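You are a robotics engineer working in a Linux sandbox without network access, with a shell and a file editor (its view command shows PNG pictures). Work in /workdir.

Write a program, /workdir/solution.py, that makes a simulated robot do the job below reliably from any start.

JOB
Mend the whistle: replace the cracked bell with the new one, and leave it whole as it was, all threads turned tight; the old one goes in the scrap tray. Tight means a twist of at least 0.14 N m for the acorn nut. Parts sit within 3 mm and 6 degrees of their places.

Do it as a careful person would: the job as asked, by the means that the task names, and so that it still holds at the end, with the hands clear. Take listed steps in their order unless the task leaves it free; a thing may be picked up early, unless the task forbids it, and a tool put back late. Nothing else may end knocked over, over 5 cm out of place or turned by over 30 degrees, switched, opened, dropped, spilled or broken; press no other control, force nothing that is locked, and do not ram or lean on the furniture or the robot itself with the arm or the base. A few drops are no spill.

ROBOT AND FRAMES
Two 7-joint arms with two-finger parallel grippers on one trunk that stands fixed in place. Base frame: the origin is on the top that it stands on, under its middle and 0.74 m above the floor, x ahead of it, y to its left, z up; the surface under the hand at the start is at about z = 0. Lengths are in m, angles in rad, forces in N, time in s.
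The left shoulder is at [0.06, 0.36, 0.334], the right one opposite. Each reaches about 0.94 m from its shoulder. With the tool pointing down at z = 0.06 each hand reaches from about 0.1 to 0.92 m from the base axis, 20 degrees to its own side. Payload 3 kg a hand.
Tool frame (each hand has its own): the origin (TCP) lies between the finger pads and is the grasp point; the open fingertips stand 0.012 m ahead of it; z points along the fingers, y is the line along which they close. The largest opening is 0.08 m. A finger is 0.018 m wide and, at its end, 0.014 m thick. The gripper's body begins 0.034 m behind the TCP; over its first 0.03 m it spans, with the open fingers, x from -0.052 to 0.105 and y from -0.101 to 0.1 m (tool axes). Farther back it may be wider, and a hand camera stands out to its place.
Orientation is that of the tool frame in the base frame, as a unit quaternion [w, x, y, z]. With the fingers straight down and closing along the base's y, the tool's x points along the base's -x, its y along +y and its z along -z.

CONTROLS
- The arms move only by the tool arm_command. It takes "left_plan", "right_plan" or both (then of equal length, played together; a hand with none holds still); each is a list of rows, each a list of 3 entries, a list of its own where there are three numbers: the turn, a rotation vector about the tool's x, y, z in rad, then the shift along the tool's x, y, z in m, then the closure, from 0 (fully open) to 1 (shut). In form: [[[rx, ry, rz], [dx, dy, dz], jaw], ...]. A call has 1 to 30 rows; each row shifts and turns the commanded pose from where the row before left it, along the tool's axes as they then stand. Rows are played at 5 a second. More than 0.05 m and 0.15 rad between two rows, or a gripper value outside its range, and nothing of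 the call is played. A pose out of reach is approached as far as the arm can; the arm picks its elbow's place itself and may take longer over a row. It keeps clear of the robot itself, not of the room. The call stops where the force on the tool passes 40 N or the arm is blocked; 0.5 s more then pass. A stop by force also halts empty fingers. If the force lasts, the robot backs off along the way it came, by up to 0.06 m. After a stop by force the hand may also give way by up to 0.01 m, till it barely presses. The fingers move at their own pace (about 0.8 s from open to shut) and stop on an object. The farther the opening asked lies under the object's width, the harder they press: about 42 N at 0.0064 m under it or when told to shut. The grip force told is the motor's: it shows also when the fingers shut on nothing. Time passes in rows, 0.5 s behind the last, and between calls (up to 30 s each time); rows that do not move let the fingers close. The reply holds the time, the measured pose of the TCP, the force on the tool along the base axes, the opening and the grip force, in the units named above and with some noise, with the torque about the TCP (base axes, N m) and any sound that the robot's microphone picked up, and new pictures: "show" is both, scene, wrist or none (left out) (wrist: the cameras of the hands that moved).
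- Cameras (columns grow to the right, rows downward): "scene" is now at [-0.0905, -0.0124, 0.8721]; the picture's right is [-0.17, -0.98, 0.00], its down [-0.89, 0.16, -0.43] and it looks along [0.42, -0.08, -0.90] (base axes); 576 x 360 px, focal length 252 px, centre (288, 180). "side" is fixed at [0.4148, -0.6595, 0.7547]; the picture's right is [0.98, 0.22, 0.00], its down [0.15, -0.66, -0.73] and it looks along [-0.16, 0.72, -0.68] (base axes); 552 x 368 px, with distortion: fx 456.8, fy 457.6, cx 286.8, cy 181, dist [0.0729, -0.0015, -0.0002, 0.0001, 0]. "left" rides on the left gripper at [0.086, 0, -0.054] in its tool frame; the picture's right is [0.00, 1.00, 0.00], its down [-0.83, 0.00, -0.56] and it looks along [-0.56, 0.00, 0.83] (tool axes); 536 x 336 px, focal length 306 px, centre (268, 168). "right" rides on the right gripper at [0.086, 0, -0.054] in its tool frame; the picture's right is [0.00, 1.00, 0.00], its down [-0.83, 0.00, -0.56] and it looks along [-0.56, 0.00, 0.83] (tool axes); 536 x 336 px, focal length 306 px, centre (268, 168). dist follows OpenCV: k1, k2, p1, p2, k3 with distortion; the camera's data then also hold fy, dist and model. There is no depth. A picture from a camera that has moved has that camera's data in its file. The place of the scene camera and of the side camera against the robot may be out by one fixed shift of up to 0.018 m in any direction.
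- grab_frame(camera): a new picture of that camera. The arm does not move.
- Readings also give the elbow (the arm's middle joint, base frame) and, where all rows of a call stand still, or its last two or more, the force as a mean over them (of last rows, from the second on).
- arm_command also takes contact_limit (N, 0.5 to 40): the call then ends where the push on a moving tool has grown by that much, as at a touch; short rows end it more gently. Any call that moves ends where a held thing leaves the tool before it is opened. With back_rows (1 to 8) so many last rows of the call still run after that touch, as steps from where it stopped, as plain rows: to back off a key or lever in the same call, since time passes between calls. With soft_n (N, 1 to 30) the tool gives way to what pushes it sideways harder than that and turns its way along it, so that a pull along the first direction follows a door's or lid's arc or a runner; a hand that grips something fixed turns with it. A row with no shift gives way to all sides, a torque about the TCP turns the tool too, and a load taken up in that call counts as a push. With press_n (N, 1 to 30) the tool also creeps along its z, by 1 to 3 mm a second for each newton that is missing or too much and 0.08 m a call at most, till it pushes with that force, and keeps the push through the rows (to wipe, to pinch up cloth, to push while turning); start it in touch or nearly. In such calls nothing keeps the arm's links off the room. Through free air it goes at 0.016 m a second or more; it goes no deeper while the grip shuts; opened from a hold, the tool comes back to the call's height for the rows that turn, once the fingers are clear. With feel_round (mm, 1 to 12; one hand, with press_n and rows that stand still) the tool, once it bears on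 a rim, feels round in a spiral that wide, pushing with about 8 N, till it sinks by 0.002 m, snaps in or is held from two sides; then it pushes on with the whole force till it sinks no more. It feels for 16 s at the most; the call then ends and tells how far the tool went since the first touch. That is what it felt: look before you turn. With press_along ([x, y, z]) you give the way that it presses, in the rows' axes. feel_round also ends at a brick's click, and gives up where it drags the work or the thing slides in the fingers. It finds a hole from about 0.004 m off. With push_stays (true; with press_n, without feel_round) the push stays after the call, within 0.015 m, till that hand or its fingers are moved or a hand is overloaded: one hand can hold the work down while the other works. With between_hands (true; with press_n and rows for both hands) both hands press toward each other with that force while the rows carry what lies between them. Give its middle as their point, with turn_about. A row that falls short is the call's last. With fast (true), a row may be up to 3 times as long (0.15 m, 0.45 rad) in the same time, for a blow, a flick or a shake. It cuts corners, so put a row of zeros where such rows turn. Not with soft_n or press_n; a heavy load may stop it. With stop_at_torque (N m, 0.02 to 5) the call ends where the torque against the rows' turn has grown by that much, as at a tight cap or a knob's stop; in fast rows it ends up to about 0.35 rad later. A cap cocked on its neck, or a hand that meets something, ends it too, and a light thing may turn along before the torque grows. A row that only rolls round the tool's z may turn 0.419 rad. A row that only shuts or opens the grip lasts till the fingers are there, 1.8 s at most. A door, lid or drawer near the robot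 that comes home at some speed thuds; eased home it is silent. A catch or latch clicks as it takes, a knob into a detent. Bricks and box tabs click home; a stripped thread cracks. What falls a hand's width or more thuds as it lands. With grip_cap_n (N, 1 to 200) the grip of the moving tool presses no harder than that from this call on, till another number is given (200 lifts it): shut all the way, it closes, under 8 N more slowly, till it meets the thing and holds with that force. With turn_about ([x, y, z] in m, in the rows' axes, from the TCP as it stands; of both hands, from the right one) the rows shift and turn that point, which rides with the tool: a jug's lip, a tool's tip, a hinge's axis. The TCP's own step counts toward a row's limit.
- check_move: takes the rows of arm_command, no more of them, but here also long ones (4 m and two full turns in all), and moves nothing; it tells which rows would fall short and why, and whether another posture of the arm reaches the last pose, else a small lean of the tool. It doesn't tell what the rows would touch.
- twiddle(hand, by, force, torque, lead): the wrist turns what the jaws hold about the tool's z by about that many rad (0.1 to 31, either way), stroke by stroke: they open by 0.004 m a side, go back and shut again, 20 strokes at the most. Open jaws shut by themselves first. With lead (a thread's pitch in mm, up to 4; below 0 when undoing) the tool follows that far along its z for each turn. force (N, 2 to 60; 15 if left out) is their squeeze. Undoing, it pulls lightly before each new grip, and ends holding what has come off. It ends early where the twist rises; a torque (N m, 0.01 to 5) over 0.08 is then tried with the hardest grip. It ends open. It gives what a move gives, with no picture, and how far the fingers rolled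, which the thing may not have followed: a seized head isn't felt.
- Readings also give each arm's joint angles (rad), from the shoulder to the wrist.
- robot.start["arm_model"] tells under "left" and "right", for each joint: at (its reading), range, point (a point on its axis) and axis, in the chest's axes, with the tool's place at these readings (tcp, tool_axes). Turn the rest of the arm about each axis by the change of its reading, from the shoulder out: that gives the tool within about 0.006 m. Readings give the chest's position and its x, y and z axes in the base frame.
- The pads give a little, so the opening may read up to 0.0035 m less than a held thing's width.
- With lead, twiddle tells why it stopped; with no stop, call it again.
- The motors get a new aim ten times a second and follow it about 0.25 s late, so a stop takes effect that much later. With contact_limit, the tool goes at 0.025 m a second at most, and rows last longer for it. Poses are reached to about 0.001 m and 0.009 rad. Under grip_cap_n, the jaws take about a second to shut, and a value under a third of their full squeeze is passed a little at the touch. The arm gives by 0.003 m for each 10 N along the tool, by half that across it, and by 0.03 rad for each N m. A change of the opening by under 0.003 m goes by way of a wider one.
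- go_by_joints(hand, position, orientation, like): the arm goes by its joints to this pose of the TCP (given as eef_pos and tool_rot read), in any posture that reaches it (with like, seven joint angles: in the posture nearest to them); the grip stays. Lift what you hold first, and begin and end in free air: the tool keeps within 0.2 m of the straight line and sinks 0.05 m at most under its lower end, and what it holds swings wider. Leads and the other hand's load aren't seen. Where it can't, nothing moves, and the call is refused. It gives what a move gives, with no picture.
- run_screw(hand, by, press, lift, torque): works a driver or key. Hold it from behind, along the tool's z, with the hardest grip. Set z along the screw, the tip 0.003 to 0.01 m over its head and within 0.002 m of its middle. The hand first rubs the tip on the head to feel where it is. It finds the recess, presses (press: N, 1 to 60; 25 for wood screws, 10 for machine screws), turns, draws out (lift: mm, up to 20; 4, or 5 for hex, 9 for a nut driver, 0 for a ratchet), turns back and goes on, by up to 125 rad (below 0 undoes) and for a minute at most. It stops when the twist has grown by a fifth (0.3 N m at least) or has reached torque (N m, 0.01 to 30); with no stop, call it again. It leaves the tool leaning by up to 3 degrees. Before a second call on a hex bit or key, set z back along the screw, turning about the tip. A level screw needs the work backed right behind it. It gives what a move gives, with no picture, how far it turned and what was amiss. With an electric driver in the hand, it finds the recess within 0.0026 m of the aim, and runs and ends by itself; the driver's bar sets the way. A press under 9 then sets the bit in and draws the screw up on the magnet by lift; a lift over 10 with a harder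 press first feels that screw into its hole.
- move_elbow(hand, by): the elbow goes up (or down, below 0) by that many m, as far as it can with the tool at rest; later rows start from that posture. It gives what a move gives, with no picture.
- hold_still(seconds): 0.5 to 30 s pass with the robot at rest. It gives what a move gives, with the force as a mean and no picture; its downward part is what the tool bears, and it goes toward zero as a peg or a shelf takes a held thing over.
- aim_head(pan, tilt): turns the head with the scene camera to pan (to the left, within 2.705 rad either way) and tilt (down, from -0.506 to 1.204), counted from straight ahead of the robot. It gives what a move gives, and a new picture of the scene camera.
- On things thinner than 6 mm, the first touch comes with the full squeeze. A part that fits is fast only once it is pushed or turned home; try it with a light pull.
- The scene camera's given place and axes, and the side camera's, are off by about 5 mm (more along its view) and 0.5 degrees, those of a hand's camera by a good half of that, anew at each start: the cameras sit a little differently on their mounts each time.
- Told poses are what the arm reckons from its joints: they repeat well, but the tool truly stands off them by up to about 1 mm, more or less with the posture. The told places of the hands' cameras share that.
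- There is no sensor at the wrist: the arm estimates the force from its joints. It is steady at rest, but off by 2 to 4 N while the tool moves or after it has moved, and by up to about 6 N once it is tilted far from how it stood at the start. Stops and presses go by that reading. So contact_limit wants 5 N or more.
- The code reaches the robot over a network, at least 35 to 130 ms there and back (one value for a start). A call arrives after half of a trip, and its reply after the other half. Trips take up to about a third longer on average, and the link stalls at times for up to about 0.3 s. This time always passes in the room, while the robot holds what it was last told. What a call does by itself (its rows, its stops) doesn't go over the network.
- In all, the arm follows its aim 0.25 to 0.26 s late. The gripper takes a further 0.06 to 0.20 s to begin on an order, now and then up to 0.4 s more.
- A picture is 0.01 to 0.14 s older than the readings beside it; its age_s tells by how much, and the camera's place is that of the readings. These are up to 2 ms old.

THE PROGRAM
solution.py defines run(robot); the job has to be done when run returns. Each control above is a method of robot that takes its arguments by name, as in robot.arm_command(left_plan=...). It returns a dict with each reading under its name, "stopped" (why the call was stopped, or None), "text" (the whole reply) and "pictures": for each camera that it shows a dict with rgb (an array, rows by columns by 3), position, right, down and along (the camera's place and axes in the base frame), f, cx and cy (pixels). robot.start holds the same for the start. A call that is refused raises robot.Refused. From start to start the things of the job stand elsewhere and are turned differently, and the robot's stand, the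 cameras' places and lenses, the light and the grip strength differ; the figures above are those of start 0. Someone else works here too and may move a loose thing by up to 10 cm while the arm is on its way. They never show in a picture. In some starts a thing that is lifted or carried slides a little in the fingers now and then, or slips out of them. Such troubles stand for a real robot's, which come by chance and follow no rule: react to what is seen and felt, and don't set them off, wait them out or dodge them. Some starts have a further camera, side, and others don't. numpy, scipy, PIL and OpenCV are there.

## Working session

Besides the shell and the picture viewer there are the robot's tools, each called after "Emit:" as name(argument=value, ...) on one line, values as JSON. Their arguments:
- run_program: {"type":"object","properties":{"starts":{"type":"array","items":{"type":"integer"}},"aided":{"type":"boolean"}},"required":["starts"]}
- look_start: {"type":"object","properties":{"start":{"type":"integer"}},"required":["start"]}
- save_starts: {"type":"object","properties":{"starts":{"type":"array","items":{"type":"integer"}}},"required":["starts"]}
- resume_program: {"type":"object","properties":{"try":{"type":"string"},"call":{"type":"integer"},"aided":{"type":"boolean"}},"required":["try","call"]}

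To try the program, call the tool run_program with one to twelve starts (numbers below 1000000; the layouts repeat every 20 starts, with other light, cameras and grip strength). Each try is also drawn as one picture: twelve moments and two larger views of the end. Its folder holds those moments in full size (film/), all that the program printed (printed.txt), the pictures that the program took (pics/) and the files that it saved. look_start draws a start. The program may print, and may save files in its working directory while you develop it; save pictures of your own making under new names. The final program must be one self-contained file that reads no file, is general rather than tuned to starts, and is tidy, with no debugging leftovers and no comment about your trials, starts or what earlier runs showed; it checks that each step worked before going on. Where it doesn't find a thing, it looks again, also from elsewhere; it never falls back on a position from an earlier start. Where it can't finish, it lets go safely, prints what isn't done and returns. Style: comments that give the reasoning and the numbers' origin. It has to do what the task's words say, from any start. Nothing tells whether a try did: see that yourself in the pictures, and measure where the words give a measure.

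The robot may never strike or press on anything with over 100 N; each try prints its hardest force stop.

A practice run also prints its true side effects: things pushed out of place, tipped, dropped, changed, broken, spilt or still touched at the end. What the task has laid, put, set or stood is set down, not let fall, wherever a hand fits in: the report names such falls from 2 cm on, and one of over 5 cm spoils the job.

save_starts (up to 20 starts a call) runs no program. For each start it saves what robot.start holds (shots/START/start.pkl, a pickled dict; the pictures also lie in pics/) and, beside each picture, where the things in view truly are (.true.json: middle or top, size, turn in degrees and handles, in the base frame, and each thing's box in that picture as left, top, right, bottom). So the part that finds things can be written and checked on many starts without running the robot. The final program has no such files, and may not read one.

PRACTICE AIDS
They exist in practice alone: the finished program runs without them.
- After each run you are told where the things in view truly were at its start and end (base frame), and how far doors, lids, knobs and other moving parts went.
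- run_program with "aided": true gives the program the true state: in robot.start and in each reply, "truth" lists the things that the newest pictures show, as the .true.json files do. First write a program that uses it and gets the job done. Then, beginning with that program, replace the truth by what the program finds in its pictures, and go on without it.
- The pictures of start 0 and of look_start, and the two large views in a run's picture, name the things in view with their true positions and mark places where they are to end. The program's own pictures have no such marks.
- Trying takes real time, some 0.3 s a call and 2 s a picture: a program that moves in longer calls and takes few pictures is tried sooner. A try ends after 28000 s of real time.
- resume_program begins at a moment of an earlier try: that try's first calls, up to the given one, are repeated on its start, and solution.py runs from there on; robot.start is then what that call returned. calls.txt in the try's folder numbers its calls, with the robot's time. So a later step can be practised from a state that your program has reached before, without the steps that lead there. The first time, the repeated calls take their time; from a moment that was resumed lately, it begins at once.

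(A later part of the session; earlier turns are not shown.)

```bash
cd /workdir && cat src/c_job.py | sed -n 1,520p
```

```text
# ----------------------------------------------------------------------- job

AHEAD = np.array([0.28, 0.03, 0])  # the middle of the table between the arms, where the search begins
SEEN = 0.5         # fit quality from which a thing counts as seen: a true fit gives 0.6 to 0.9
FAINT = 0.39       # the least for a part whose faces mirror the board, if nothing fits better
OVER_STEM = 0.21   # TCP height for a look at the stem: clear of a part perched on its tip
PITCH = 0.00125    # the stem's end is an M8 thread
STROKE = 3.0       # what the wrist turns in one go
LEAD = PITCH * STROKE / (2 * np.pi)
MOST_STROKES = 26  # twice the strokes that the thread is long
RUN_DOWN = 12      # N of grip: slips on the seated nut before the whistle turns
PULL_TIGHT = 30    # N of grip: gives over 0.2 N m; with more, the loose whistle turns along
JUST_TIGHT = 15    # N of grip that slips when the nut resists with the 0.14 N m asked for


class Part:
    """A part of the stack. Its pose is that of its foot, None while it is lost."""

    def __init__(self, name, shape, seat, waist, grip, rests, ceiling=0.0):
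        self.name, self.shape, self.model = name, shape, [(shape, 0.0)]
        self.seat = seat        # its foot's height on the whistle
        self.waist = waist      # where the pads bear on it
        self.grip = grip        # where the TCP is then
        self.rests = rests      # the leans at which it comes to rest on the level
        self.ceiling = ceiling  # where the stem's tip meets it from below
        self.pose = self.last_seen = None
        self.astray = False     # fallen or hemmed in since it was last set down

    def lose(self, place):
        self.pose, self.last_seen, self.astray = None, place, True

    @property
    def perch(self):
        """Its foot's height on the whistle when it rests on the stem's tip."""
        return BODY.height - self.ceiling

    @property
    def upright(self):
        return tilt(self.pose.rot) < 0.1

    def middle(self, pose=None):
        pos, rot = pose or self.pose
        return pos + rot[:, 2] * self.shape.height / 2

    def width(self, way):
        """Its size in a direction."""
        return sum(self.shape.reach(side * way @ self.pose.rot) for side in (-1, 1))

    def resting(self, spot, rot):
        """Its pose with its middle over a spot and its lowest point on that spot's level."""
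        foot = spot - rot[:, 2] * self.shape.height / 2
        return Pose(np.r_[foot[:2], spot[2] + self.shape.reach(-rot[2])], rot)


class Job:
    def __init__(self, robot):
        self.robot = robot
        self.hands = [Hand(robot, 'right'), Hand(robot, 'left')]
        self.hand = self.hands[0]  # one hand works at a time
        # Nut and collar are held with the fingertips 1 mm over their foot; a bell is
        # held near its top, where the palm is still clear of the stem.
        level = np.pi / 2
        self.nut = Part('acorn nut', NUT, 0.1433, 0.005, 0.0132, (0, 1.8))
        self.collar = Part('lock collar', COLLAR, 0.1344, 0.005, 0.0128, (0, level))
        self.old = Part('cracked bell', BELL, 0.080, 0.043, 0.043, (0, level, np.pi), ceiling=0.050)
        self.new = Part('new bell', BELL, 0.080, 0.043, 0.043, (0, level, np.pi), ceiling=0.050)
        self.parts = [self.nut, self.collar, self.old, self.new]
        self.stack = [self.old, self.collar, self.nut]  # what is seated on the stem, from below
        self.mended = [self.new, self.collar, self.nut]
        self.tight = False
        self.whistle = self.home = self.lever = self.board = self.tray = self.leaflet = None
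        self.failures = []  # (hand, tool pose) of attempts that went wrong
        self.attempt = None

    # ---- what is known

    def whistle_model(self, without=None):
        parts = [part for part in self.stack if part is not without]
        return [(BODY, 0.0)] + [(part.shape, part.seat) for part in parts]

    def loose(self, without=None):
        """The parts off their seats, the held one too, as (model, pose)."""
        return [(part.model, self.hand.load_pose if part is self.hand.load else part.pose)
                for part in self.parts if part is not without and part.pose and part not in self.stack]

    def scenery(self, without=None):
        """What may hide a loose part, as (model, pose)."""
        frames = [([(frame, 0.0)], pose) for frame, pose in ((TRAY, self.tray), (LEAFLET, self.leaflet)) if pose]
        return [(self.whistle_model(), self.whistle), *frames, *self.loose(without)]

    def ground(self):
        """Points on all that a part can come to rest on or against."""
        frames = [(BOARD, self.board), (TRAY, self.tray), (LEAFLET, self.leaflet)]
        return ([placed(frame.surface, pose) for frame, pose in frames if pose]
                + [placed(shape.surface + UP * foot, self.whistle) for shape, foot in self.whistle_model()])

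    def stands(self, part):
        """The poses of the loose bells on whose top the part could stand."""
        return [bell.pose for bell in (self.old, self.new)
                if part.shape is not BELL and bell.pose and bell.upright and not self.on_stem(bell)]

    def floor(self, part):
        return Terrain(np.vstack(self.ground() + [placed(CROWN, pose) for pose in self.stands(part)]))

    def obstacles(self, without):
        """All that a hand must keep off while it handles a part."""
        arm = np.vstack([self.lever * [share, share, 1] for share in (0.6, 1)])
        lever = (arm[:, None] + level_shifts(0.010, 0.002)).reshape(-1, 3) + UP * 0.012
        parts = [placed(model[0][0].surface, pose) for model, pose in self.loose(without)]
        return Terrain(np.vstack([*self.ground(), placed(lever, self.whistle), *parts]))

    def over_stem(self, height):
        return np.r_[self.whistle.pos[:2], height]

    def on_stem(self, part):
        middle = part.middle()
        return part in self.stack or middle[2] > BODY.height / 2 and apart(middle, self.whistle.pos) < 0.012

    def beside_stem(self, part):
        return apart(part.middle(), self.whistle.pos) < 0.075

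    def in_tray(self, part):
        return TRAY.beyond(self.tray, part.middle()) < -0.8 * part.shape.radius

    def goes_in_tray(self, part):
        """True of the cracked bell, unless it would be in the way of a good part that has fallen in there."""
        return part is self.old and not any(good.pose and self.in_tray(good) for good in self.mended)

    def rise(self, part):
        """How far a part on the stem stands over its seat."""
        return part.pose.pos[2] - self.whistle.pos[2] - part.seat

    def is_seated(self, part):
        """On its seat, or for the nut at least a turn onto its thread."""
        most = part.perch - part.seat - 1.5 * PITCH if part is self.nut else 0.0015
        return apart(part.pose.pos, self.whistle.pos) < 0.001 and self.rise(part) < most

    # ---- seeing the whistle and its surroundings

    def lookouts(self, lean=0.45):
        """Pictures from high up. Leant by 0.45 the camera looks nearly straight down on the board."""
        middle = AHEAD if self.board is None else self.board.pos
        for dx, dy in ((0, 0), (0, 0.18), (0, -0.18), (0.08, 0), (-0.08, 0), (0.08, 0.33), (0.08, -0.33)):
            pose = Pose(np.array([middle[0] + 0.04 + dx, middle[1] + dy, 0.42]), facing(0, lean))
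            if self.hand.reaches([pose]):
                self.hand.travel(*pose)
                yield self.hand.look()

    def find_whistle(self):
        """Search everywhere within reach."""
        tiles = [Pose(pos, EYE) for pos in grid(np.arange(0.10, 0.62, 0.06), span(0.42, 0.06), [BOARD_TOP])]
        for view in self.lookouts():
            pose, quality = locate(view, self.whistle_model(self.nut), tiles, level_shifts(0.03, 0.0025), STANDING)
            if quality > SEEN - 0.05:
                self.whistle = pose
                return
        raise Trouble('the whistle was not found')

    def see_whistle(self, view, without=None):
        """Measure the whistle anew, near where it was."""
        others = self.loose()
        if without in self.stack and without.pose:
            others.append((without.model, without.pose))
        # The told pose of the camera is off by a few mrad, which shows as a lean of the whistle.
        # What counts is where its top is, so the lean is fitted too whenever the top is in sight.
        pose, quality = locate(view, self.whistle_model(without), [self.whistle], level_shifts(0.012, 0.001),
                               STANDING if self.hand.load else LEANING, others)
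        if quality < SEEN - 0.1:
            self.whistle = None
            raise Trouble('the whistle is not where it was')
        self.whistle = Pose(np.r_[(pose.pos + pose.rot[:, 2] * BODY.height)[:2], BOARD_TOP], EYE)

    def calibrate(self):
        """Measure the camera's mount: only with the right one do views from all round agree."""
        hand, views = self.hand, []
        for height, yaw in ((0.30, 0), (OVER_STEM, 0.7), (OVER_STEM, -1.7), (OVER_STEM, -0.5)):
            hand.travel(self.over_stem(height), facing(yaw * hand.side))
            views.append(hand.look())
            if len(views) == 1:
                self.see_whistle(views[0])
        model = self.whistle_model(None if self.home is None else self.nut)  # once turned, its height is open
        pose, quality = fit(views, model, self.whistle, STANDING, self.loose(), MOUNT,
                            reaches=(14, 12, 10, 8, 6, 4, 3, 2, 2, 2))
        if quality < SEEN:
            raise Trouble(f'the views of the {hand.name} camera do not agree')
        self.whistle, hand.mount = pose, views[0].mount
        # The lever's knob is red in most views; the tray lies behind that place in one at most.
        knob = np.median([view.colours(placed(LEVER, pose))[1] for view in views], axis=0) > 20
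        self.lever = LEVER[knob] if knob.any() else LEVER

    def see_frame(self, view, frame, middle, half, yaws, others=()):
        """A rectangle within half[0], half[1] of a point along the board's axes: its pose, or None."""
        axes = self.board.rot if self.board else EYE
        poses = [Pose(middle, axes @ turn(UP * yaw)) for yaw in yaws]
        shifts = grid(span(half[0], 0.003), span(half[1], 0.003), [0.0]) @ axes.T
        pose, quality = locate(view, [(frame, 0.0)], poses, shifts, STANDING_TURNED, others)
        return pose if quality > SEEN - 0.05 else None

    def see_table(self, view):
        """Look for the board under the whistle, and the tray on it."""
        self.board = self.board or self.see_frame(view, BOARD, self.whistle.pos, (0.11, 0.11), span(0.4, 0.02))
        if self.board:
            middle = np.r_[self.board.pos[:2], TRAY_RIM]
            self.tray = self.see_frame(view, TRAY, middle, (0.15, 0.27), span(1.5, 0.1), self.loose())
        return self.tray is not None

    def find_leaflet(self):
        """It leans behind the board, in the hands' way. Unless it is seen whole, its print misleads the fit."""
        behind = np.r_[placed(EYE[0] * 0.27, self.board)[:2], LEAFLET_MIDDLE]
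        for view in self.lookouts(lean=0.0):
            self.leaflet = self.see_frame(view, LEAFLET, behind, (0.08, 0.18), span(0.2, 0.02))
            if self.leaflet:
                return

    def survey(self):
        if self.whistle is None:
            if self.home is None:
                self.use(AHEAD)
            self.find_whistle()
            self.board = None
        if not (self.hand.load and self.hand.mount is not None):
            self.use(self.whistle.pos)
        if not any(self.see_table(view) for view in self.lookouts()):
            raise Trouble('the board or the scrap tray was not found')
        if self.leaflet is None:
            self.find_leaflet()
        self.home = self.whistle.pos
        for part in self.stack:
            part.pose = Pose(self.whistle.pos + UP * part.seat, EYE)

    # ---- seeing the parts

    def see_on_stem(self, view, part):
        """The part's pose if it is on the stem: threaded over it, or hanging on its tip."""
        others = [([(BODY, 0.0)], self.whistle)]
        seat = Pose(self.whistle.pos + UP * part.seat, EYE)
        heights = np.outer(np.arange(-0.001, part.perch - part.seat + 0.001, 0.0003), UP)
        threaded, quality = locate(view, part.model, [seat], heights, RISING, others)
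        if quality < SEEN + 0.15:
            half = part.shape.height / 2
            middle = self.whistle.pos + UP * (part.perch + half - 0.002)
            poses = [Pose(middle - rot[:, 2] * half, rot) for rot in attitudes(np.arange(0, 0.65, 0.1), 0.12)]
            shifts = grid(span(0.009, 0.001), span(0.009, 0.001), span(0.004, 0.002))
            hanging, better = locate(view, part.model, poses, shifts, FREE, others)
            if better > max(quality, SEEN) + 0.1:
                return hanging
        return threaded if quality > SEEN else None

    def check_stem(self, part):
        """Look whether a part is on the stem, and note it."""
        self.hand.open()
        self.hand.travel(self.over_stem(OVER_STEM), DOWN)
        view = self.hand.look()
        self.stack = [other for other in self.stack if other is not part]
        self.see_whistle(view)
        part.pose = self.see_on_stem(view, part)
        if part.pose is None:
            part.lose(self.whistle.pos)
        elif self.is_seated(part):
            self.stack.append(part)
        return part.pose is not None

    def see_loose(self, views, part, poses, half=0.012):
        """The best fit of a part near any of these poses: (pose, quality)."""
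        view, others, floor, middle = views[-1], self.scenery(part), self.floor(part), part.middle(poses[0])
        shifts = level_shifts(half, 1.5 * np.linalg.norm(view.eye - middle) / view.focal[0])  # 1.5 px
        shifts = floor.under(middle + shifts) - floor.under(middle)
        scans = sorted((best_scan(view, part.model, [pose], shifts, others) for pose in poses), key=first, reverse=True)

        def on_end(pose):
            return abs(pose.rot[2, 2]) > 0.995

        def refined(pose):
            return fit(views, part.model, pose, STANDING if on_end(pose) else FREE, others, reaches=(6, 4, 3, 2, 2))

        # Brass on brass can mislead the scan, so a part's last place is tried as it is, too.
        starts = [pose for k, (_, pose) in enumerate(scans) if k < 8 or on_end(pose)] + poses * (len(poses) == 1)
        # A free fit gains a little by its freedom alone.
        pose, quality = max(map(refined, starts), key=lambda found: found[1] + 0.05 * on_end(found[0]))
        if part.shape is BELL and len(poses) > 1 and sum(view.crown_evidence(pose, others) for view in views) < 0:
            pose, quality = refined(Pose(pose.pos + pose.rot[:, 2] * BELL.height, pose.rot @ DOWN))
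        # The bells have one outline, and the nut's knurl has the collar's.
        mistaken = any(np.linalg.norm(part.middle(pose) - other.middle()) < 0.015
                       for other in self.parts if other is not part and other.pose)
        return pose, 0.0 if mistaken else quality

    def sightings(self, view, part):
        """The few places in a picture that look most like the part, lying in any way."""
        floor, others, rots = self.floor(part), self.scenery(part), attitudes(part.rests, 0.4)
        spots, scores = [], []
        for tile in self.board.pos + grid(np.arange(-0.32, 0.17, 0.08), span(0.56, 0.08), [0.0]):
            near = floor.under(tile + level_shifts(0.04, 0.002))
            near = near[view.shows(near + UP * 0.005, others) & (near[:, 2] < 0.07)]  # up to a bell's top
            if self.leaflet:  # nothing stays on its slope, and its print shows the parts
                near = near[LEAFLET.beyond(self.leaflet, near) > -0.005]
            if len(near):
                spot = near[len(near) // 2]
                spots.append(near)
                scores.append(np.max([view.scan(part.model, part.resting(spot, rot), near - spot) for rot in rots], 0))
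        spots, scores, found = np.vstack(spots), np.hstack(scores), []
        for _ in range(10):
            score, spot = scores.max(), spots[scores.argmax()]
            scores[apart(spots, spot) < 0.015] = -1
            pose, quality = self.see_loose([view], part, [part.resting(spot, rot) for rot in rots], 0.004)
            if quality > SEEN - 0.1:
                found.append((score + quality, part.middle(pose)))
        return [middle for _, middle in sorted(found, key=first, reverse=True)[:3]]

    def inspect(self, part, place):
        """Look closely from two sides whether the part is there, and how it lies: (quality, pose)."""
        self.use(place)
        hand, views = self.hand, []
        hand.open()
        inward = unit((self.board.pos - place) * [1, 1, 0] + 1e-9)
        for wanted in hand.middle + np.array([-0.9, 0.9]):
            tools = [(5 * height + abs(yaw) + 20 * aside,
                      Pose(np.r_[(place + aside * inward)[:2], height], facing(wanted + yaw)))
                     for height in (0.13, 0.17, TRAVEL) for yaw in span(2.4, 0.4) for aside in (0, 0.03, 0.06)]
            tool = self.plan(part, [Option(cost, tool, 0.066) for cost, tool in tools
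                                    if all(between(tool.rot, view.tool.rot) > 0.7 for view in views)]).tool
            with suppress(Trouble):  # a view from a little short of there does as well
                hand.travel(*tool)
            views.append(hand.look())
        spot = self.floor(part).under(place)
        leans = [*part.rests, *np.arange(0.35, min(part.rests[-1] + 0.4, 3), 0.35)]  # it may lean on an edge
        pose, quality = self.see_loose(views, part, [part.resting(spot, rot) for rot in attitudes(leans, 0.25)], 0.008)
        # Clutter may lie under an outline by chance, but its edges do not run along it in both pictures.
        agreement = np.mean([view.scan(part.model, pose, np.zeros((1, 3)), self.scenery(part)) for view in views])
        return np.sqrt(quality * max(agreement, 0)), pose

    def find(self, part):
        """Look for a lost part: on the stem, then from high up."""
        self.use(self.whistle.pos)
        if part.last_seen is not None and apart(part.last_seen, self.whistle.pos) < 0.06 and self.check_stem(part):
            return
        tried, faint = [], []
        for view in self.lookouts():
            for place in self.sightings(view, part):
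                if all(apart(place, other) > 0.015 for other in tried):
                    tried.append(place)
                    with suppress(NoWay):
                        quality, part.pose = self.inspect(part, place)
                        if quality > SEEN:
                            return
                        if quality > FAINT and self.has_room(part):
                            faint.append((quality, part.pose))
                        part.pose = None
        if not faint:
            part.last_seen = self.whistle.pos
            raise Trouble(f'the {part.name} was not found')
        part.pose = max(faint, key=first)[1]

    def see_load(self, view):
        """Measure whether the held part has slid or swung between the pads.

        From one picture a shift along the line of sight is hard to tell, so the
        part is taken to slide along the fingers and swing about the pads only.
        """
        hand, part = self.hand, self.hand.load
        model, (pos, rot) = [(part.shape, -part.waist)], hand.load_pose
        waist = Pose(pos + rot[:, 2] * part.waist, rot)
        pose, quality = fit([view], model, waist, (0, 0.001, 0, 0, 0, 0), reaches=(2, 2))
        slides = np.outer(span(0.014, 0.0004), hand.pose.rot[:, 2])
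        for angles in ([0.0], span(0.6, 0.06)):  # each further freedom has to earn its place
            swung = [Pose(waist.pos, turn(hand.pose.rot[:, 1] * angle) @ rot) for angle in angles]
            moved, better = locate(view, model, swung, slides, (0, 0.001, 0.003, 0.02, 0.1, 0))
            if better > max(quality + 0.1, SEEN):
                pose, quality = moved, better
        if quality > SEEN - 0.1:
            hand.load_pose = Pose(pose.pos - pose.rot[:, 2] * part.waist, pose.rot)
        if not hand.holds_straight:
            raise Trouble(f'the {part.name} has swung in the fingers')

    def see_resting_load(self, view, height):
        """Measure the held part while its foot is at a known height, which settles its depth."""
        hand, part = self.hand, self.hand.load
        pos, rot = hand.load_pose
        shifts = grid(span(0.004, 0.0004), span(0.0012, 0.0004), [0.0]) @ rot.T
        pose, quality = locate(view, part.model, [Pose(np.r_[pos[:2], height], rot)], shifts, STANDING)
        if quality > SEEN:
            hand.load_pose = pose

    # ---- planning

    def failed_near(self, place, *hands):
        return sum(hand in hands and apart(pose.pos, place) < 0.05 for hand, pose in self.failures)

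    def use(self, *places):
        """Work with the hand that suits these places; an arm cannot fold up near its own base."""
        def cost(hand):
            reaches = apart(hand.shoulder, np.array(places))
            awkward = np.sum(np.maximum(0, 0.31 - reaches) + np.maximum(0, reaches - 0.72))
            failed = max(self.failed_near(place, hand) for place in places)
            return 30 * min(awkward, 0.05) + failed + 0.2 * hand.side + 0.4 * (hand is not self.hand)

        hand = min(self.hands, key=cost)
        idle, = set(self.hands) - {hand}
        if not idle.parked:
            idle.park()
        self.hand = hand
        if hand.parked:
            hand.unpark()
        if hand.mount is None and self.whistle:
            self.calibrate()

    def cramped(self, places):
        """The cost of working near an arm's base: that arm is in the way, or folded up."""
        return 20 * sum(np.maximum(0, 0.31 - apart(hand.shoulder, places)) for hand in self.hands)

    def rank(self, part, options):
        """The options at which the hand is clear of everything, the roomiest and cheapest first.

        What is clear on a height map can be reached straight from above.
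        """
        hand, terrain = self.hand, self.obstacles(part)

        def fit_in(tool, width):
            """By how much the hand must be raised there, and what that place costs."""
            points = placed(hand_points(round(width, 3)), tool)
            lift = max(0, np.max(terrain.height(points) + 0.001 - points[:, 2]))
            # Up to 3.5 mm higher the pads still bear, and a part that is set down does not fall.
            if lift > 0.0035 or points[:, 0].max() > self.board.pos[0] + WALL:
                return lift, np.inf
            tight = sum(price * np.any(points[:, 2] + lift < terrain.height(points, margin))
                        for margin, price in ((0.002, 1.5), (0.008, 0.6), (0.02, 0.3)))
            failed = sum(other is hand and apart(pos, tool.pos) < 0.03 and between(rot, tool.rot) < 0.5
                         for other, (pos, rot) in self.failures)
            folded = max(0, 0.29 - apart(hand.shoulder, tool.pos - WRIST * tool.rot[:, 2]))
            return lift, 100 * lift + tight + self.cramped(tool.pos) + 40 * folded + failed

        ranked = []
        for option in options:
            lift, cost = fit_in(option.tool, option.width)
            if cost < np.inf:
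                cost += sum(fit_in(tool, 2 * part.shape.radius)[1] for tool in option.later) / 2
            if cost < np.inf:
                raised = Pose(option.tool.pos + UP * lift, option.tool.rot)
                ranked.append(option._replace(cost=option.cost + cost, tool=raised))
        return sorted(ranked, key=first)

    def plan(self, part, options):
        """The best option that the arm reaches."""
        hand, refused = self.hand, []

        def reaches(tool):
            if len(refused) > 100 or any(apart(tool.pos, p) < 0.03 and between(tool.rot, r) < 0.15 for p, r in refused):
                return False
            if hand.reaches(hand.way(tool)):
                return True
            refused.append(tool)
            return False

        for option in self.rank(part, options):
            if all(map(reaches, [*option.later, option.tool])):
                self.attempt = (hand, option.tool)
                return option
        self.attempt = (hand, options[0].tool)
        raise NoWay(f'the {hand.name} hand has no way to handle the {part.name} there')

    def grasps(self, part):
        """Ways to close on a loose part. The more the tool is in line with it, the better."""
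        hand, (pos, rot), height = self.hand, part.pose, part.shape.height
        axis, along = rot[:, 2], min(part.grip, height - 0.004)
        point = pos + axis * (along if axis[2] > -0.7 else height - along)
        if abs(axis[2]) > 0.7:
            ways = [(0, hand.middle / 2 + swing, point) for swing in span(3.0, 0.2)]
        else:  # lying: across it; for want of room end to end, or aslant so that the pads swing it round
            heading, ways = np.arctan2(axis[1], axis[0]), []
            for swing in np.linspace(0, 2 * np.pi, 40, endpoint=False):
                slant = np.arcsin(abs(np.sin(swing)))
                if slant < 0.7:
                    ways.append((5 * slant, heading + swing, point))
                elif part is not self.collar:
                    ways.append((3 + 3 * (np.pi / 2 - slant), heading + swing, part.middle()))
        lowest, options = self.floor(part).height(part.middle()) + FINGERTIP + 0.001, []
        for cost, yaw, point in ways:
            for lean, aside in grid(span(1.0, 0.1), [0, -0.005, 0.005]):  # the pads are 18 mm wide
                tool = Pose(np.r_[point[:2], max(point[2], lowest)] + facing(yaw)[:, 0] * aside, facing(yaw, lean))
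                back = -tool.rot[:, 2]
                if part.shape.reach(back @ rot) + back @ (pos - tool.pos) < 0.031:  # clear of the palm
                    askew = np.arccos(np.clip(back @ axis, -1, 1))
                    price = hand.effort(yaw, pos) + 0.1 * abs(lean) + 2 * askew + 0.8 * (askew > 0.05)
                    options.append(Option(cost + price + 300 * abs(aside), tool, part.width(tool.rot[:, 1])))
        # In a tight place the fingers make do with half their gap.
        narrow = [option._replace(cost=option.cost + 3, width=option.width - GAP / 2) for option in options]
        return options + narrow * part.astray

    def has_room(self, part):
        """Whether the fingers can get round a loose part."""
        return bool(self.rank(part, self.grasps(part)))

    def placing(self, spot, yaw, lean=0.0):
        """The tool pose that rests the held part on a spot, upright or leaning by so much."""
        hold = self.hand.hold
        rot = righting(facing(yaw) @ hold.rot[:, 2], lean) @ facing(yaw)
        return Pose(self.hand.load.resting(spot, rot @ hold.rot).pos - rot @ hold.pos, rot)

    def placings(self, cost, spot, yaw):
        """Ways to leave the held part on a spot, each with the lean that it then has."""
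        hand, part = self.hand, self.hand.load
        # Up to 0.5 a part rights itself, since its foot's rim is then still beyond its centre of mass.
        leans = [0, 0.15, 0.3] + [0.4, 0.5, np.pi / 2, part.rests[-1]] * bool(spot[2] < TRAY_RIM)
        for lean in [0] if hand.holds_straight else leans:
            option = Option(cost + 3 * lean, self.placing(spot, yaw, lean), hand.opening, (spot, yaw, lean))
            if lean < 1:
                yield option
            else:  # laid down, best where the hand can then lean well over its top to take it again
                x, y, _ = option.tool.rot @ hand.hold.rot[:, 2]
                over = spot + UP * max(0.016, part.shape.radius)
                yield option._replace(later=[Pose(over, facing(np.arctan2(y, x), 0.75))])
                yield option._replace(later=[Pose(over, facing(np.arctan2(-y, -x), -0.55))])
                yield option._replace(cost=option.cost + 4)

    def places(self, part):
        """Where a part can be put away, as (cost, spot): the cracked bell in the tray, others on the board."""
        terrain, room = self.obstacles(part), max(part.shape.radius, part.shape.height / 2) + 0.006
        if self.goes_in_tray(part) and self.hand.holds_straight:
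            spots = placed(level_shifts(0.030, 0.010) + UP * (TRAY_FLOOR - TRAY_RIM), self.tray)
```

```bash
cd /workdir && cat src/c_job.py | sed -n 520,990p
```

```text
            spots = placed(level_shifts(0.030, 0.010) + UP * (TRAY_FLOOR - TRAY_RIM), self.tray)
            costs = 100 * apart(spots, self.tray.pos)
        else:
            spots = placed(grid(span(0.075, 0.015), span(0.21, 0.015), [0.0]), self.board)
            near_edge = np.maximum(0, BOARD.beyond(self.board, spots) + room + 0.025)
            crowded = sum(terrain.height(spots, room + more) > BOARD_TOP + 0.002 for more in (0.015, 0.03, 0.045))
            costs = 2 * apart(spots, self.whistle.pos) + 10 * near_edge + 0.4 * crowded + self.cramped(spots)
        free = terrain.height(spots, room) < spots[:, 2] + 0.002
        # Only high up is there room for the hand to lean far enough to stand a lying part up.
        stands = [] if self.hand.holds_straight else self.stands(part)
        return (sorted(zip(costs[free], spots[free]), key=first)[:60]
                + [(0.5, pose.pos + UP * BELL.height) for pose in stands])

    # ---- handling

    def close_on(self, part, force=HOLD):
        """Shut the fingers and check by their opening that the part is between them."""
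        hand = self.hand
        hand.shut(force)
        if not 2 * part.shape.radius - 0.006 < hand.opening < part.width(hand.pose.rot[:, 1]) + 0.003:
            part.lose(part.middle())
            raise Trouble(f'the fingers did not close on the {part.name}')

    def take(self, part, force=HOLD):
        """Grip the part between the open fingers, and note how it sits in them."""
        hand = self.hand
        self.close_on(part, force)
        # The pads centre the part and square it to their faces.
        pos, rot = hand.pose
        axis = part.pose.rot[:, 2] @ rot
        axis = unit(axis * ([1, 0, 1] if abs(axis[1]) < 0.7 else [0, 1, 0]))
        middle = (part.middle() - pos) @ rot * [1, 0, 1]
        hand.load, hand.hold = part, Pose(middle - axis * part.shape.height / 2, DOWN @ righting(DOWN @ axis).T)
        if part.upright:
            self.see_resting_load(hand.look(), part.pose.pos[2])

    def comes_free(self):
        """Pull on the held part a mm at a time, and give up well before the whistle (12 N) lifts."""
        hand = self.hand
        start, height = hand.aim.pos, hand.pose.pos[2]
        for k in range(1, 7):
            hand.move(start + UP * 0.001 * k)
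            if hand.reading[hand.name + '_force'][2] < -6:
                break
        else:
            if hand.pose.pos[2] > height + 0.004:
                return True
        hand.move(start)
        return False

    def reach_round(self, part):
        """Bring the open fingers down round a part that is on the stem, in line with it."""
        hand = self.hand
        if not self.check_stem(part):
            raise Trouble(f'the {part.name} is not on the stem')
        pos, rot = part.pose
        tool = Pose(pos + rot[:, 2] * part.grip, righting(rot[:, 2]).T @ DOWN)
        self.attempt = (hand, tool)
        hand.open(2 * part.shape.radius + 0.02)
        hand.go(tool.pos + rot[:, 2] * (OVER_STEM - tool.pos[2]), tool.rot)
        hand.go(tool.pos, contact_limit=TOUCH + 2)
        hand.settle(tool.pos)

    def pick_from_stem(self, part):
        hand = self.hand
        self.reach_round(part)
        self.tight = False
        if part is self.nut and part.upright and apart(part.pose.pos, self.whistle.pos) < 0.002:
            self.unscrew()
        else:
            self.take(part)
            if not self.comes_free():
                raise Trouble(f'the {part.name} sticks on the stem')
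        self.stack = [other for other in self.stack if other is not part]
        pos, rot = hand.load_pose
        clear = self.whistle.pos[2] + BODY.height + 0.01 - (pos[2] - part.shape.reach(-rot[2]))
        hand.go(hand.aim.pos + UP * max(clear, 0), step=0.005, contact_limit=TOUCH + 3)

    def pick_loose(self, part):
        """Close in on a part, and measure it anew at each stop in case it has been moved."""
        hand, views, planned = self.hand, [], part.middle()
        _, tool, width, *_ = self.plan(part, self.grasps(part))

        def measured_grip():
            views.append(hand.look())
            pose, quality = self.see_loose(views[-1:] if part.upright else views, part, [part.pose])
            in_sight = views[-1].outline(part.model, part.pose, self.scenery(part))[2] > 0.65
            if in_sight:  # else the last measure stands, and the fingers will tell
                part.pose, part.last_seen = pose if quality > SEEN - 0.05 else None, planned
            if part.pose is None or apart(part.middle(), planned) > 0.005:
                raise Trouble(f'the {part.name} is not where it was')
            return tool.pos + (part.middle() - planned) * [1, 1, 0]

        hand.open(width + GAP)
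        hand.travel(np.r_[tool.pos[:2], planned[2] + part.width(UP) / 2 + 0.035], tool.rot)
        grip = measured_grip()
        hand.go(np.r_[grip[:2], hand.aim.pos[2]])
        hand.go(grip + UP * 0.001, step=0.01, contact_limit=TOUCH + 1)
        hand.settle(measured_grip())
        self.take(part)
        hand.go(hand.aim.pos + UP * 0.03, step=0.01)

    def draw_out(self, part):
        """Where the fingers cannot get round a part, press their tips on it and draw it into the open."""
        middle = part.middle()
        self.use(middle)
        hand, floor = self.hand, min(self.floor(part).height(middle), TRAY_FLOOR)
        # The way out leads away from all that is higher than the board's edge, most of all from what is near.
        around = level_shifts(0.05, 0.002) + 1e-6
        walls = around[self.obstacles(part).height(middle + around) > floor + 0.012]
        way = -unit(np.sum(walls / apart(walls, 0)[:, None] ** 2, axis=0) + 1e-9) * [1, 1, 0]
        # A part that leans on a wall may be pressed flat, and the fingers need room to follow it.
        top = part.shape.height if part.upright else min(2 * part.shape.radius, part.shape.height)
        touch, options = np.r_[middle[:2], floor + top - 0.002], []
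        for yaw, lean, ahead in grid(hand.middle / 2 + span(3.0, 0.2), span(1.0, 0.2), np.arange(0, 0.013, 0.003)):
            rot = facing(yaw, lean)
            tool = Pose(touch + way * ahead - rot[:, 2] * FINGERTIP, rot)
            options.append(Option(hand.effort(yaw, middle) + abs(lean) + 400 * ahead, tool, -GAP))  # fingers shut
        tool = self.plan(part, options).tool
        self.failures.append(self.attempt)  # if it has to be done again, then in another way
        hand.shut(HOLD)
        hand.travel(tool.pos + UP * (part.shape.height + 0.015), tool.rot)
        self.lower(part.shape.height + 0.01)
        part.lose(middle)
        self.tray = None  # it may come along
        hand.move(hand.aim.pos - UP * 0.001)
        hand.move(hand.aim.pos + way * 0.025, step=0.003, contact_limit=2 * TOUCH)  # by a finger's thickness and gap
        self.withdraw()

    def pick(self, part, goal):
        """Take a part from wherever it is, with a hand that also reaches the goal if one does."""
        self.use(part.middle(), part.middle(), goal)
        if self.on_stem(part):
            self.pick_from_stem(part)
        else:
            self.pick_loose(part)

    def has_followed(self, part):
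        """Whether a part that was just let go has gone along with one of the fingers."""
        view, sideways = self.hand.look(), self.hand.pose.rot[:, 1]
        pose, quality = locate(view, part.model, [part.pose], np.outer(span(0.0045, 0.0003), sideways), FREE)
        followed = quality > SEEN and abs((pose.pos - part.pose.pos) @ sideways) > 0.0017
        if followed:
            part.pose = pose
        return followed

    def let_go(self):
        """Open by stages and draw the fingers slowly up past the part.

        A part can cling to a pad. A push of 7 mm down, about 20 N, wipes it off.
        """
        hand, part = self.hand, self.hand.load
        part.pose, held, here = hand.load_pose, hand.opening, hand.aim.pos
        for gap in (0.006, 0.012, 0.018):
            hand.open(held + gap)
            if not self.has_followed(part):
                break
            hand.move(here - UP * 0.007)
            hand.move(here)
        hand.open(held + max(GAP, gap + 0.004))
        hand.go(here + UP * 0.025, step=0.005)

    def lower(self, depth):
        """Go down until something is met; true if that was within 5 mm of the depth expected."""
        hand, goal = self.hand, self.hand.aim.pos - UP * depth
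        for _ in range(3):  # the force reading can stop a move in free air
            hand.move(goal - UP * 0.005, step=0.002, contact_limit=TOUCH)
            if hand.pose.pos[2] < goal[2] + 0.005:
                return True
        return False

    def set_down(self):
        """Put the held part away, as upright as the hand can lean; let go only once it is down."""
        hand, part, straight = self.hand, self.hand.load, self.hand.holds_straight
        options = [option for cost, spot in self.places(part) for yaw in hand.middle / 2 + span(2.8, 0.4)
                   for option in self.placings(cost + hand.effort(yaw, spot), spot, yaw)]
        if not options:
            raise Trouble(f'there is no room for the {part.name}')
        option = self.plan(part, options)
        tool, (spot, yaw, lean) = option.tool, option.purpose
        if lean > 1:
            self.failures.append(self.attempt)  # so that the next grip, or the next place, is another
        hand.travel(np.r_[tool.pos[:2], TRAVEL], tool.rot)
        if straight and self.goes_in_tray(part):
            self.tray = self.see_frame(hand.look(), TRAY, self.tray.pos, (0.006, 0.006),
                                       [rotvec(self.board.rot.T @ self.tray.rot)[2]], self.loose())
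            if self.tray is None:
                raise Trouble('the scrap tray is not where it was')
        hand.go(tool.pos + UP * 0.03, contact_limit=TOUCH + 3)
        if straight:
            self.see_load(hand.look())
        tool = self.placing(spot, yaw, lean)
        hand.go(tool.pos + UP * 0.012, tool.rot)
        if not self.lower(0.012):
            raise Trouble(f'the {part.name} did not come down on its place')
        self.let_go()
        hand.go(np.r_[hand.aim.pos[:2], spot[2] + part.shape.height + 0.05])
        part.lose(spot)
        if straight:
            pose, quality = self.see_loose([hand.look()], part, [part.resting(spot, EYE)], 0.02)
            part.pose = pose if quality > SEEN else None
        if part.pose is None:
            quality, pose = self.inspect(part, spot)
            if quality < FAINT:
                raise Trouble(f'the {part.name} is not where it was put')
            part.pose = pose
        part.astray = False

    # ---- the stem and the nut

    def thread_on(self, part):
        """Lower the held part over the stem. The hole is a fraction of a mm wider than the stem."""
        hand, is_nut = self.hand, part is self.nut
        yaw = hand.middle + STROKE / 2 if is_nut else 0.0
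        height = BOARD_TOP + BODY.height + 0.012
        self.attempt = (hand, self.placing(self.over_stem(height), yaw))
        hand.travel(*self.attempt[1])
        for nudge in np.array([[0, 0], [0, 0], [1, 0], [-1, 0], [0, 1], [0, -1], [2, 0], [-2, 0]]) * 0.0008:
            view = hand.look()
            self.see_load(view)
            self.see_whistle(view)
            tool = self.placing(self.over_stem(height) + facing(yaw)[:, :2] @ nudge, yaw)
            hand.settle(*tool)
            seat = BOARD_TOP + part.seat
            for _ in range(3):
                hand.move(tool.pos - UP * (height - seat + 0.003), step=0.003, contact_limit=TOUCH)
                foot = hand.load_pose.pos[2] - BOARD_TOP
                if abs(foot - part.perch) < 0.003 or foot < part.seat + 0.002:
                    break
            if self.catch_thread() if is_nut else foot < part.perch - 0.005:
                return
            if not is_nut:
                self.see_resting_load(hand.look(), BOARD_TOP + part.perch)
            height = BOARD_TOP + part.perch + 0.005
            hand.go(hand.aim.pos + UP * 0.005)
            hand.go(*self.placing(self.over_stem(height), yaw))
        raise Trouble(f'the {part.name} does not go onto the stem')

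    def catch_thread(self):
        """Turn the nut, pressed lightly on the stem's tip; true once a pull shows that it holds."""
        hand = self.hand
        hand.move(hand.aim.pos - UP * 0.001)
        hand.screw(self.whistle.pos, STROKE, LEAD)
        return not self.comes_free()

    def see_nut(self):
        """Measure the whistle and the nut's height, with the open fingers round the nut."""
        view = self.hand.look()
        self.see_whistle(view, self.nut)
        # The collar's rim runs close beside the nut's foot, so the fit is begun at several heights.
        starts = [Pose(self.over_stem(height), turn(UP * self.hand.yaw))
                  for height in self.nut.pose.pos[2] + span(0.0018, 0.0006)]
        pose, quality = max((fit([view], self.nut.model, start, RISING, reaches=(3, 2, 2)) for start in starts),
                            key=second)
        if quality < SEEN - 0.1:
            self.nut.lose(self.whistle.pos)
            raise Trouble('the acorn nut is not on its thread')
        self.nut.pose = Pose(pose.pos, EYE)
        return self.rise(self.nut)

    def wind_back(self, offset):
        """Open round the nut, swing to so far from the wrist's middle, and return the nut's rise."""
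        hand, yaw = self.hand, self.hand.middle + offset
        hand.open(2 * NUT.radius + 0.012)
        hand.screw(hand.aim.pos, hand.yaw - yaw, step=0.4)
        hand.go(self.over_stem(self.nut.pose.pos[2] + self.nut.grip), facing(yaw))
        rise = self.see_nut()
        # Each stroke shoves the loose whistle a little, so the grip leans toward where it stood.
        back = (self.home - self.whistle.pos) * [1, 1, 0]
        back *= min(1, 0.0006 / max(np.linalg.norm(back), 1e-9))
        hand.settle(self.nut.pose.pos + UP * self.nut.grip + back, facing(yaw))
        return rise

    def unscrew(self):
        """Undo the nut stroke by stroke, following its thread; ends with it in the fingers."""
        hand, nut = self.hand, self.nut
        for _ in range(MOST_STROKES):
            rise = self.wind_back(-STROKE / 2)
            self.take(nut, HARDEST)
            if rise < nut.perch - nut.seat - PITCH:
                hand.screw(hand.aim.pos, -0.2, step=0.05)  # slowly while it breaks loose
                hand.screw(hand.aim.pos, 0.2 - STROKE, -LEAD)
            else:
                # Turned on past its thread's end it takes the whistle along, so try a pull often.
                for _ in range(6):
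                    if self.comes_free():
                        return
                    hand.screw(hand.aim.pos, -STROKE / 6, -LEAD / 6)
            nut.pose = Pose(nut.pose.pos + UP * LEAD, EYE)
        raise Trouble('the acorn nut does not come off')

    def tighten(self):
        """Run the nut down and pull it tight, with the fingers as a slipping clutch.

        The arm's torque reading strays by 0.1 N m, too much to stop on. So the grip sets the twist:
        averaged over many readings, the nut then resists with about 0.009 N m for each N of it.
        """
        hand, nut = self.hand, self.nut
        # Fingers that slip through a long stroke roll the whistle away on its rim. A picture
        # has the nut up to 0.4 mm too high, so the long strokes end that far over the seat.
        for _ in range(MOST_STROKES):
            rise = self.wind_back(STROKE / 2)
            if rise < LEAD:
                break
            self.close_on(nut)
            sink = min(rise - 0.0004, LEAD)
            hand.screw(hand.aim.pos, STROKE * sink / LEAD, sink)
            nut.pose = Pose(nut.pose.pos - UP * sink, EYE)
        else:
            raise Trouble('the acorn nut does not go down to its seat')
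        # It may also have it 0.7 mm too low. Short strokes, well centred, turn off all of that.
        self.home = self.whistle.pos
        for _ in np.arange(0, STROKE * (max(rise, 0) + 0.0007) / LEAD, 0.8):
            self.wind_back(0.3)
            self.close_on(nut, RUN_DOWN)
            hand.screw(hand.aim.pos, 0.8)
        # Each stroke works the nut on a little. Three do with the full grip; a weak gripper gets more.
        for strokes in range(1, 15):
            self.wind_back(0.3)
            self.close_on(nut, PULL_TIGHT)
            squeeze = hand.reading[hand.name + '_finger_force']
            if squeeze > HOLD:  # with grip to spare, press the whistle down so that it does not turn along
                hand.move(hand.aim.pos - UP * 0.0015)
            hand.screw(hand.aim.pos, 0.5, step=0.05)
            if strokes * (squeeze - JUST_TIGHT) > 3 * (PULL_TIGHT - JUST_TIGHT):
                break
        if squeeze < JUST_TIGHT or self.wind_back(0.0) > LEAD:
            raise Trouble('the acorn nut is not tight on its seat')
        self.tight = True
        hand.go(self.over_stem(OVER_STEM), step=0.01)

    # ---- the steps

    def put_away(self, part):
        self.pick(part, self.tray.pos if part is self.old else self.whistle.pos)
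        self.set_down()

    def put_on(self, part):
        try:
            self.pick(part, self.whistle.pos)
        except NoWay:
            part.astray = True
            raise
        if not self.hand.holds_straight:
            self.set_down()  # where it can be taken again in line with its axis
            return
        self.thread_on(part)
        if part is self.nut:
            part.pose = self.hand.load_pose
            self.stack.append(part)
            self.tighten()
        else:
            self.let_go()
            if not self.check_stem(part) or part not in self.stack:
                raise Trouble(f'the {part.name} does not sit on its seat')

    def is_stray(self, part):
        """Whether a loose part needs putting away."""
        if self.goes_in_tray(part):  # if it has fallen in, it is stood there properly if there is room
            return not self.in_tray(part) or part.astray and self.has_room(part)
        raised = part.pose.pos[2] > BOARD_TOP + 0.01
        if not part.upright or raised or self.in_tray(part):
            return True
        return part.astray and (self.beside_stem(part) or not self.has_room(part))

    def look_over(self):
        """A last look at the stack and into the tray: true if all is as it should be."""
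        self.use(self.whistle.pos)
        if not self.check_stem(self.nut) or self.rise(self.nut) > 0.001:
            self.tight = False
            raise Trouble('the acorn nut is not on its seat')
        view = next(filter(self.see_table, self.lookouts()), None)
        if view is None or self.see_loose([view], self.old, [self.old.pose])[1] < SEEN - 0.1:
            self.old.pose = None
            return False
        return self.in_tray(self.old)

    def work(self):
        """Do the next thing that the state of the job calls for; true when it is done."""
        lost = [part for part in self.parts if part.pose is None]
        if self.whistle is None or self.tray is None:
            self.survey()
        elif self.hand.load:
            self.set_down()
        elif lost:
            self.find(lost[0])
        else:
            on_stem = sorted(filter(self.on_stem, self.parts), key=lambda part: part.middle()[2])
            strays = [part for part in self.parts if part not in on_stem and self.is_stray(part)]
            free = list(filter(self.has_room, strays))
            if free:
                self.put_away(min(free, key=lambda part: self.failed_near(part.middle(), *self.hands)))
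            elif strays and not (on_stem and self.beside_stem(strays[0])):  # there, a bare stem may make room
                self.draw_out(strays[0])
            elif strays or not on_stem == self.stack == self.mended[:len(on_stem)]:
                self.put_away(on_stem[-1])
            elif self.stack != self.mended:
                self.put_on(self.mended[len(on_stem)])
            elif not self.tight:
                self.use(self.whistle.pos)
                self.reach_round(self.nut)
                self.tighten()
            else:
                return self.look_over()
        return False

    def withdraw(self):
        """Get the hand over everything. It keeps its load, unless that is fast on the stem."""
        hand = self.hand
        hand.aim = hand.pose
        if hand.load:
            foot = hand.load_pose.pos
            if apart(foot, self.home) < 0.03 and foot[2] < BOARD_TOP + BODY.height and not self.comes_free():
                hand.load.lose(foot)
                hand.load = None
        if hand.load is None:
            hand.open(min(0.08, max(hand.opening + GAP, 0.04)))
            self.robot.hold_still(seconds=3)  # what fell comes to rest
        hand.move(np.r_[hand.aim.pos[:2], max(hand.aim.pos[2], TRAVEL)], step=0.01)
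        hand.aim = hand.pose

    def recover(self, again):
        if self.attempt:
            self.failures.append(self.attempt)
        self.withdraw()
        if again:  # begin afresh from an easy posture
            self.hand.go_to_gate()

    def finish(self):
        """Leave the hand empty and clear of the work."""
        hand = self.hand
        with suppress(Trouble, self.robot.Refused):
            if hand.load:
                self.withdraw()
            if hand.load:
                self.set_down()
        with suppress(Trouble, self.robot.Refused):
            if hand.load:  # no place was found for it: stand it on whatever is below
                self.lower(hand.aim.pos[2] - 0.015)
                self.let_go()
        with suppress(Trouble, self.robot.Refused):
            self.withdraw()
            hand.go_to_gate()

    def undone(self):
        scrapped = self.tray and self.old.pose and self.in_tray(self.old)
        return (['the cracked bell is not in the scrap tray'] * (not scrapped)
                + [f'the {part.name} is not fitted' for k, part in enumerate(self.mended)
                   if self.stack[:k + 1] != self.mended[:k + 1]]
                + ['the acorn nut is not tightened'] * (not self.tight))


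def run(robot):
    job, troubles, done = Job(robot), 0, False
    for _ in range(45):  # the job has 9 steps; the rest is for what goes wrong
        try:
            if troubles:
                job.recover(again=troubles > 1)
            job.attempt = None
            done, troubles = job.work(), 0
        except (Trouble, robot.Refused) as trouble:
            print(f'Trouble: {trouble}.')
            troubles += 1
        if done or troubles > 8:
            break
    job.finish()
    print('The whistle is mended.' if done else f'Not done: {"; ".join(job.undone()) or "the last check"}.')
```

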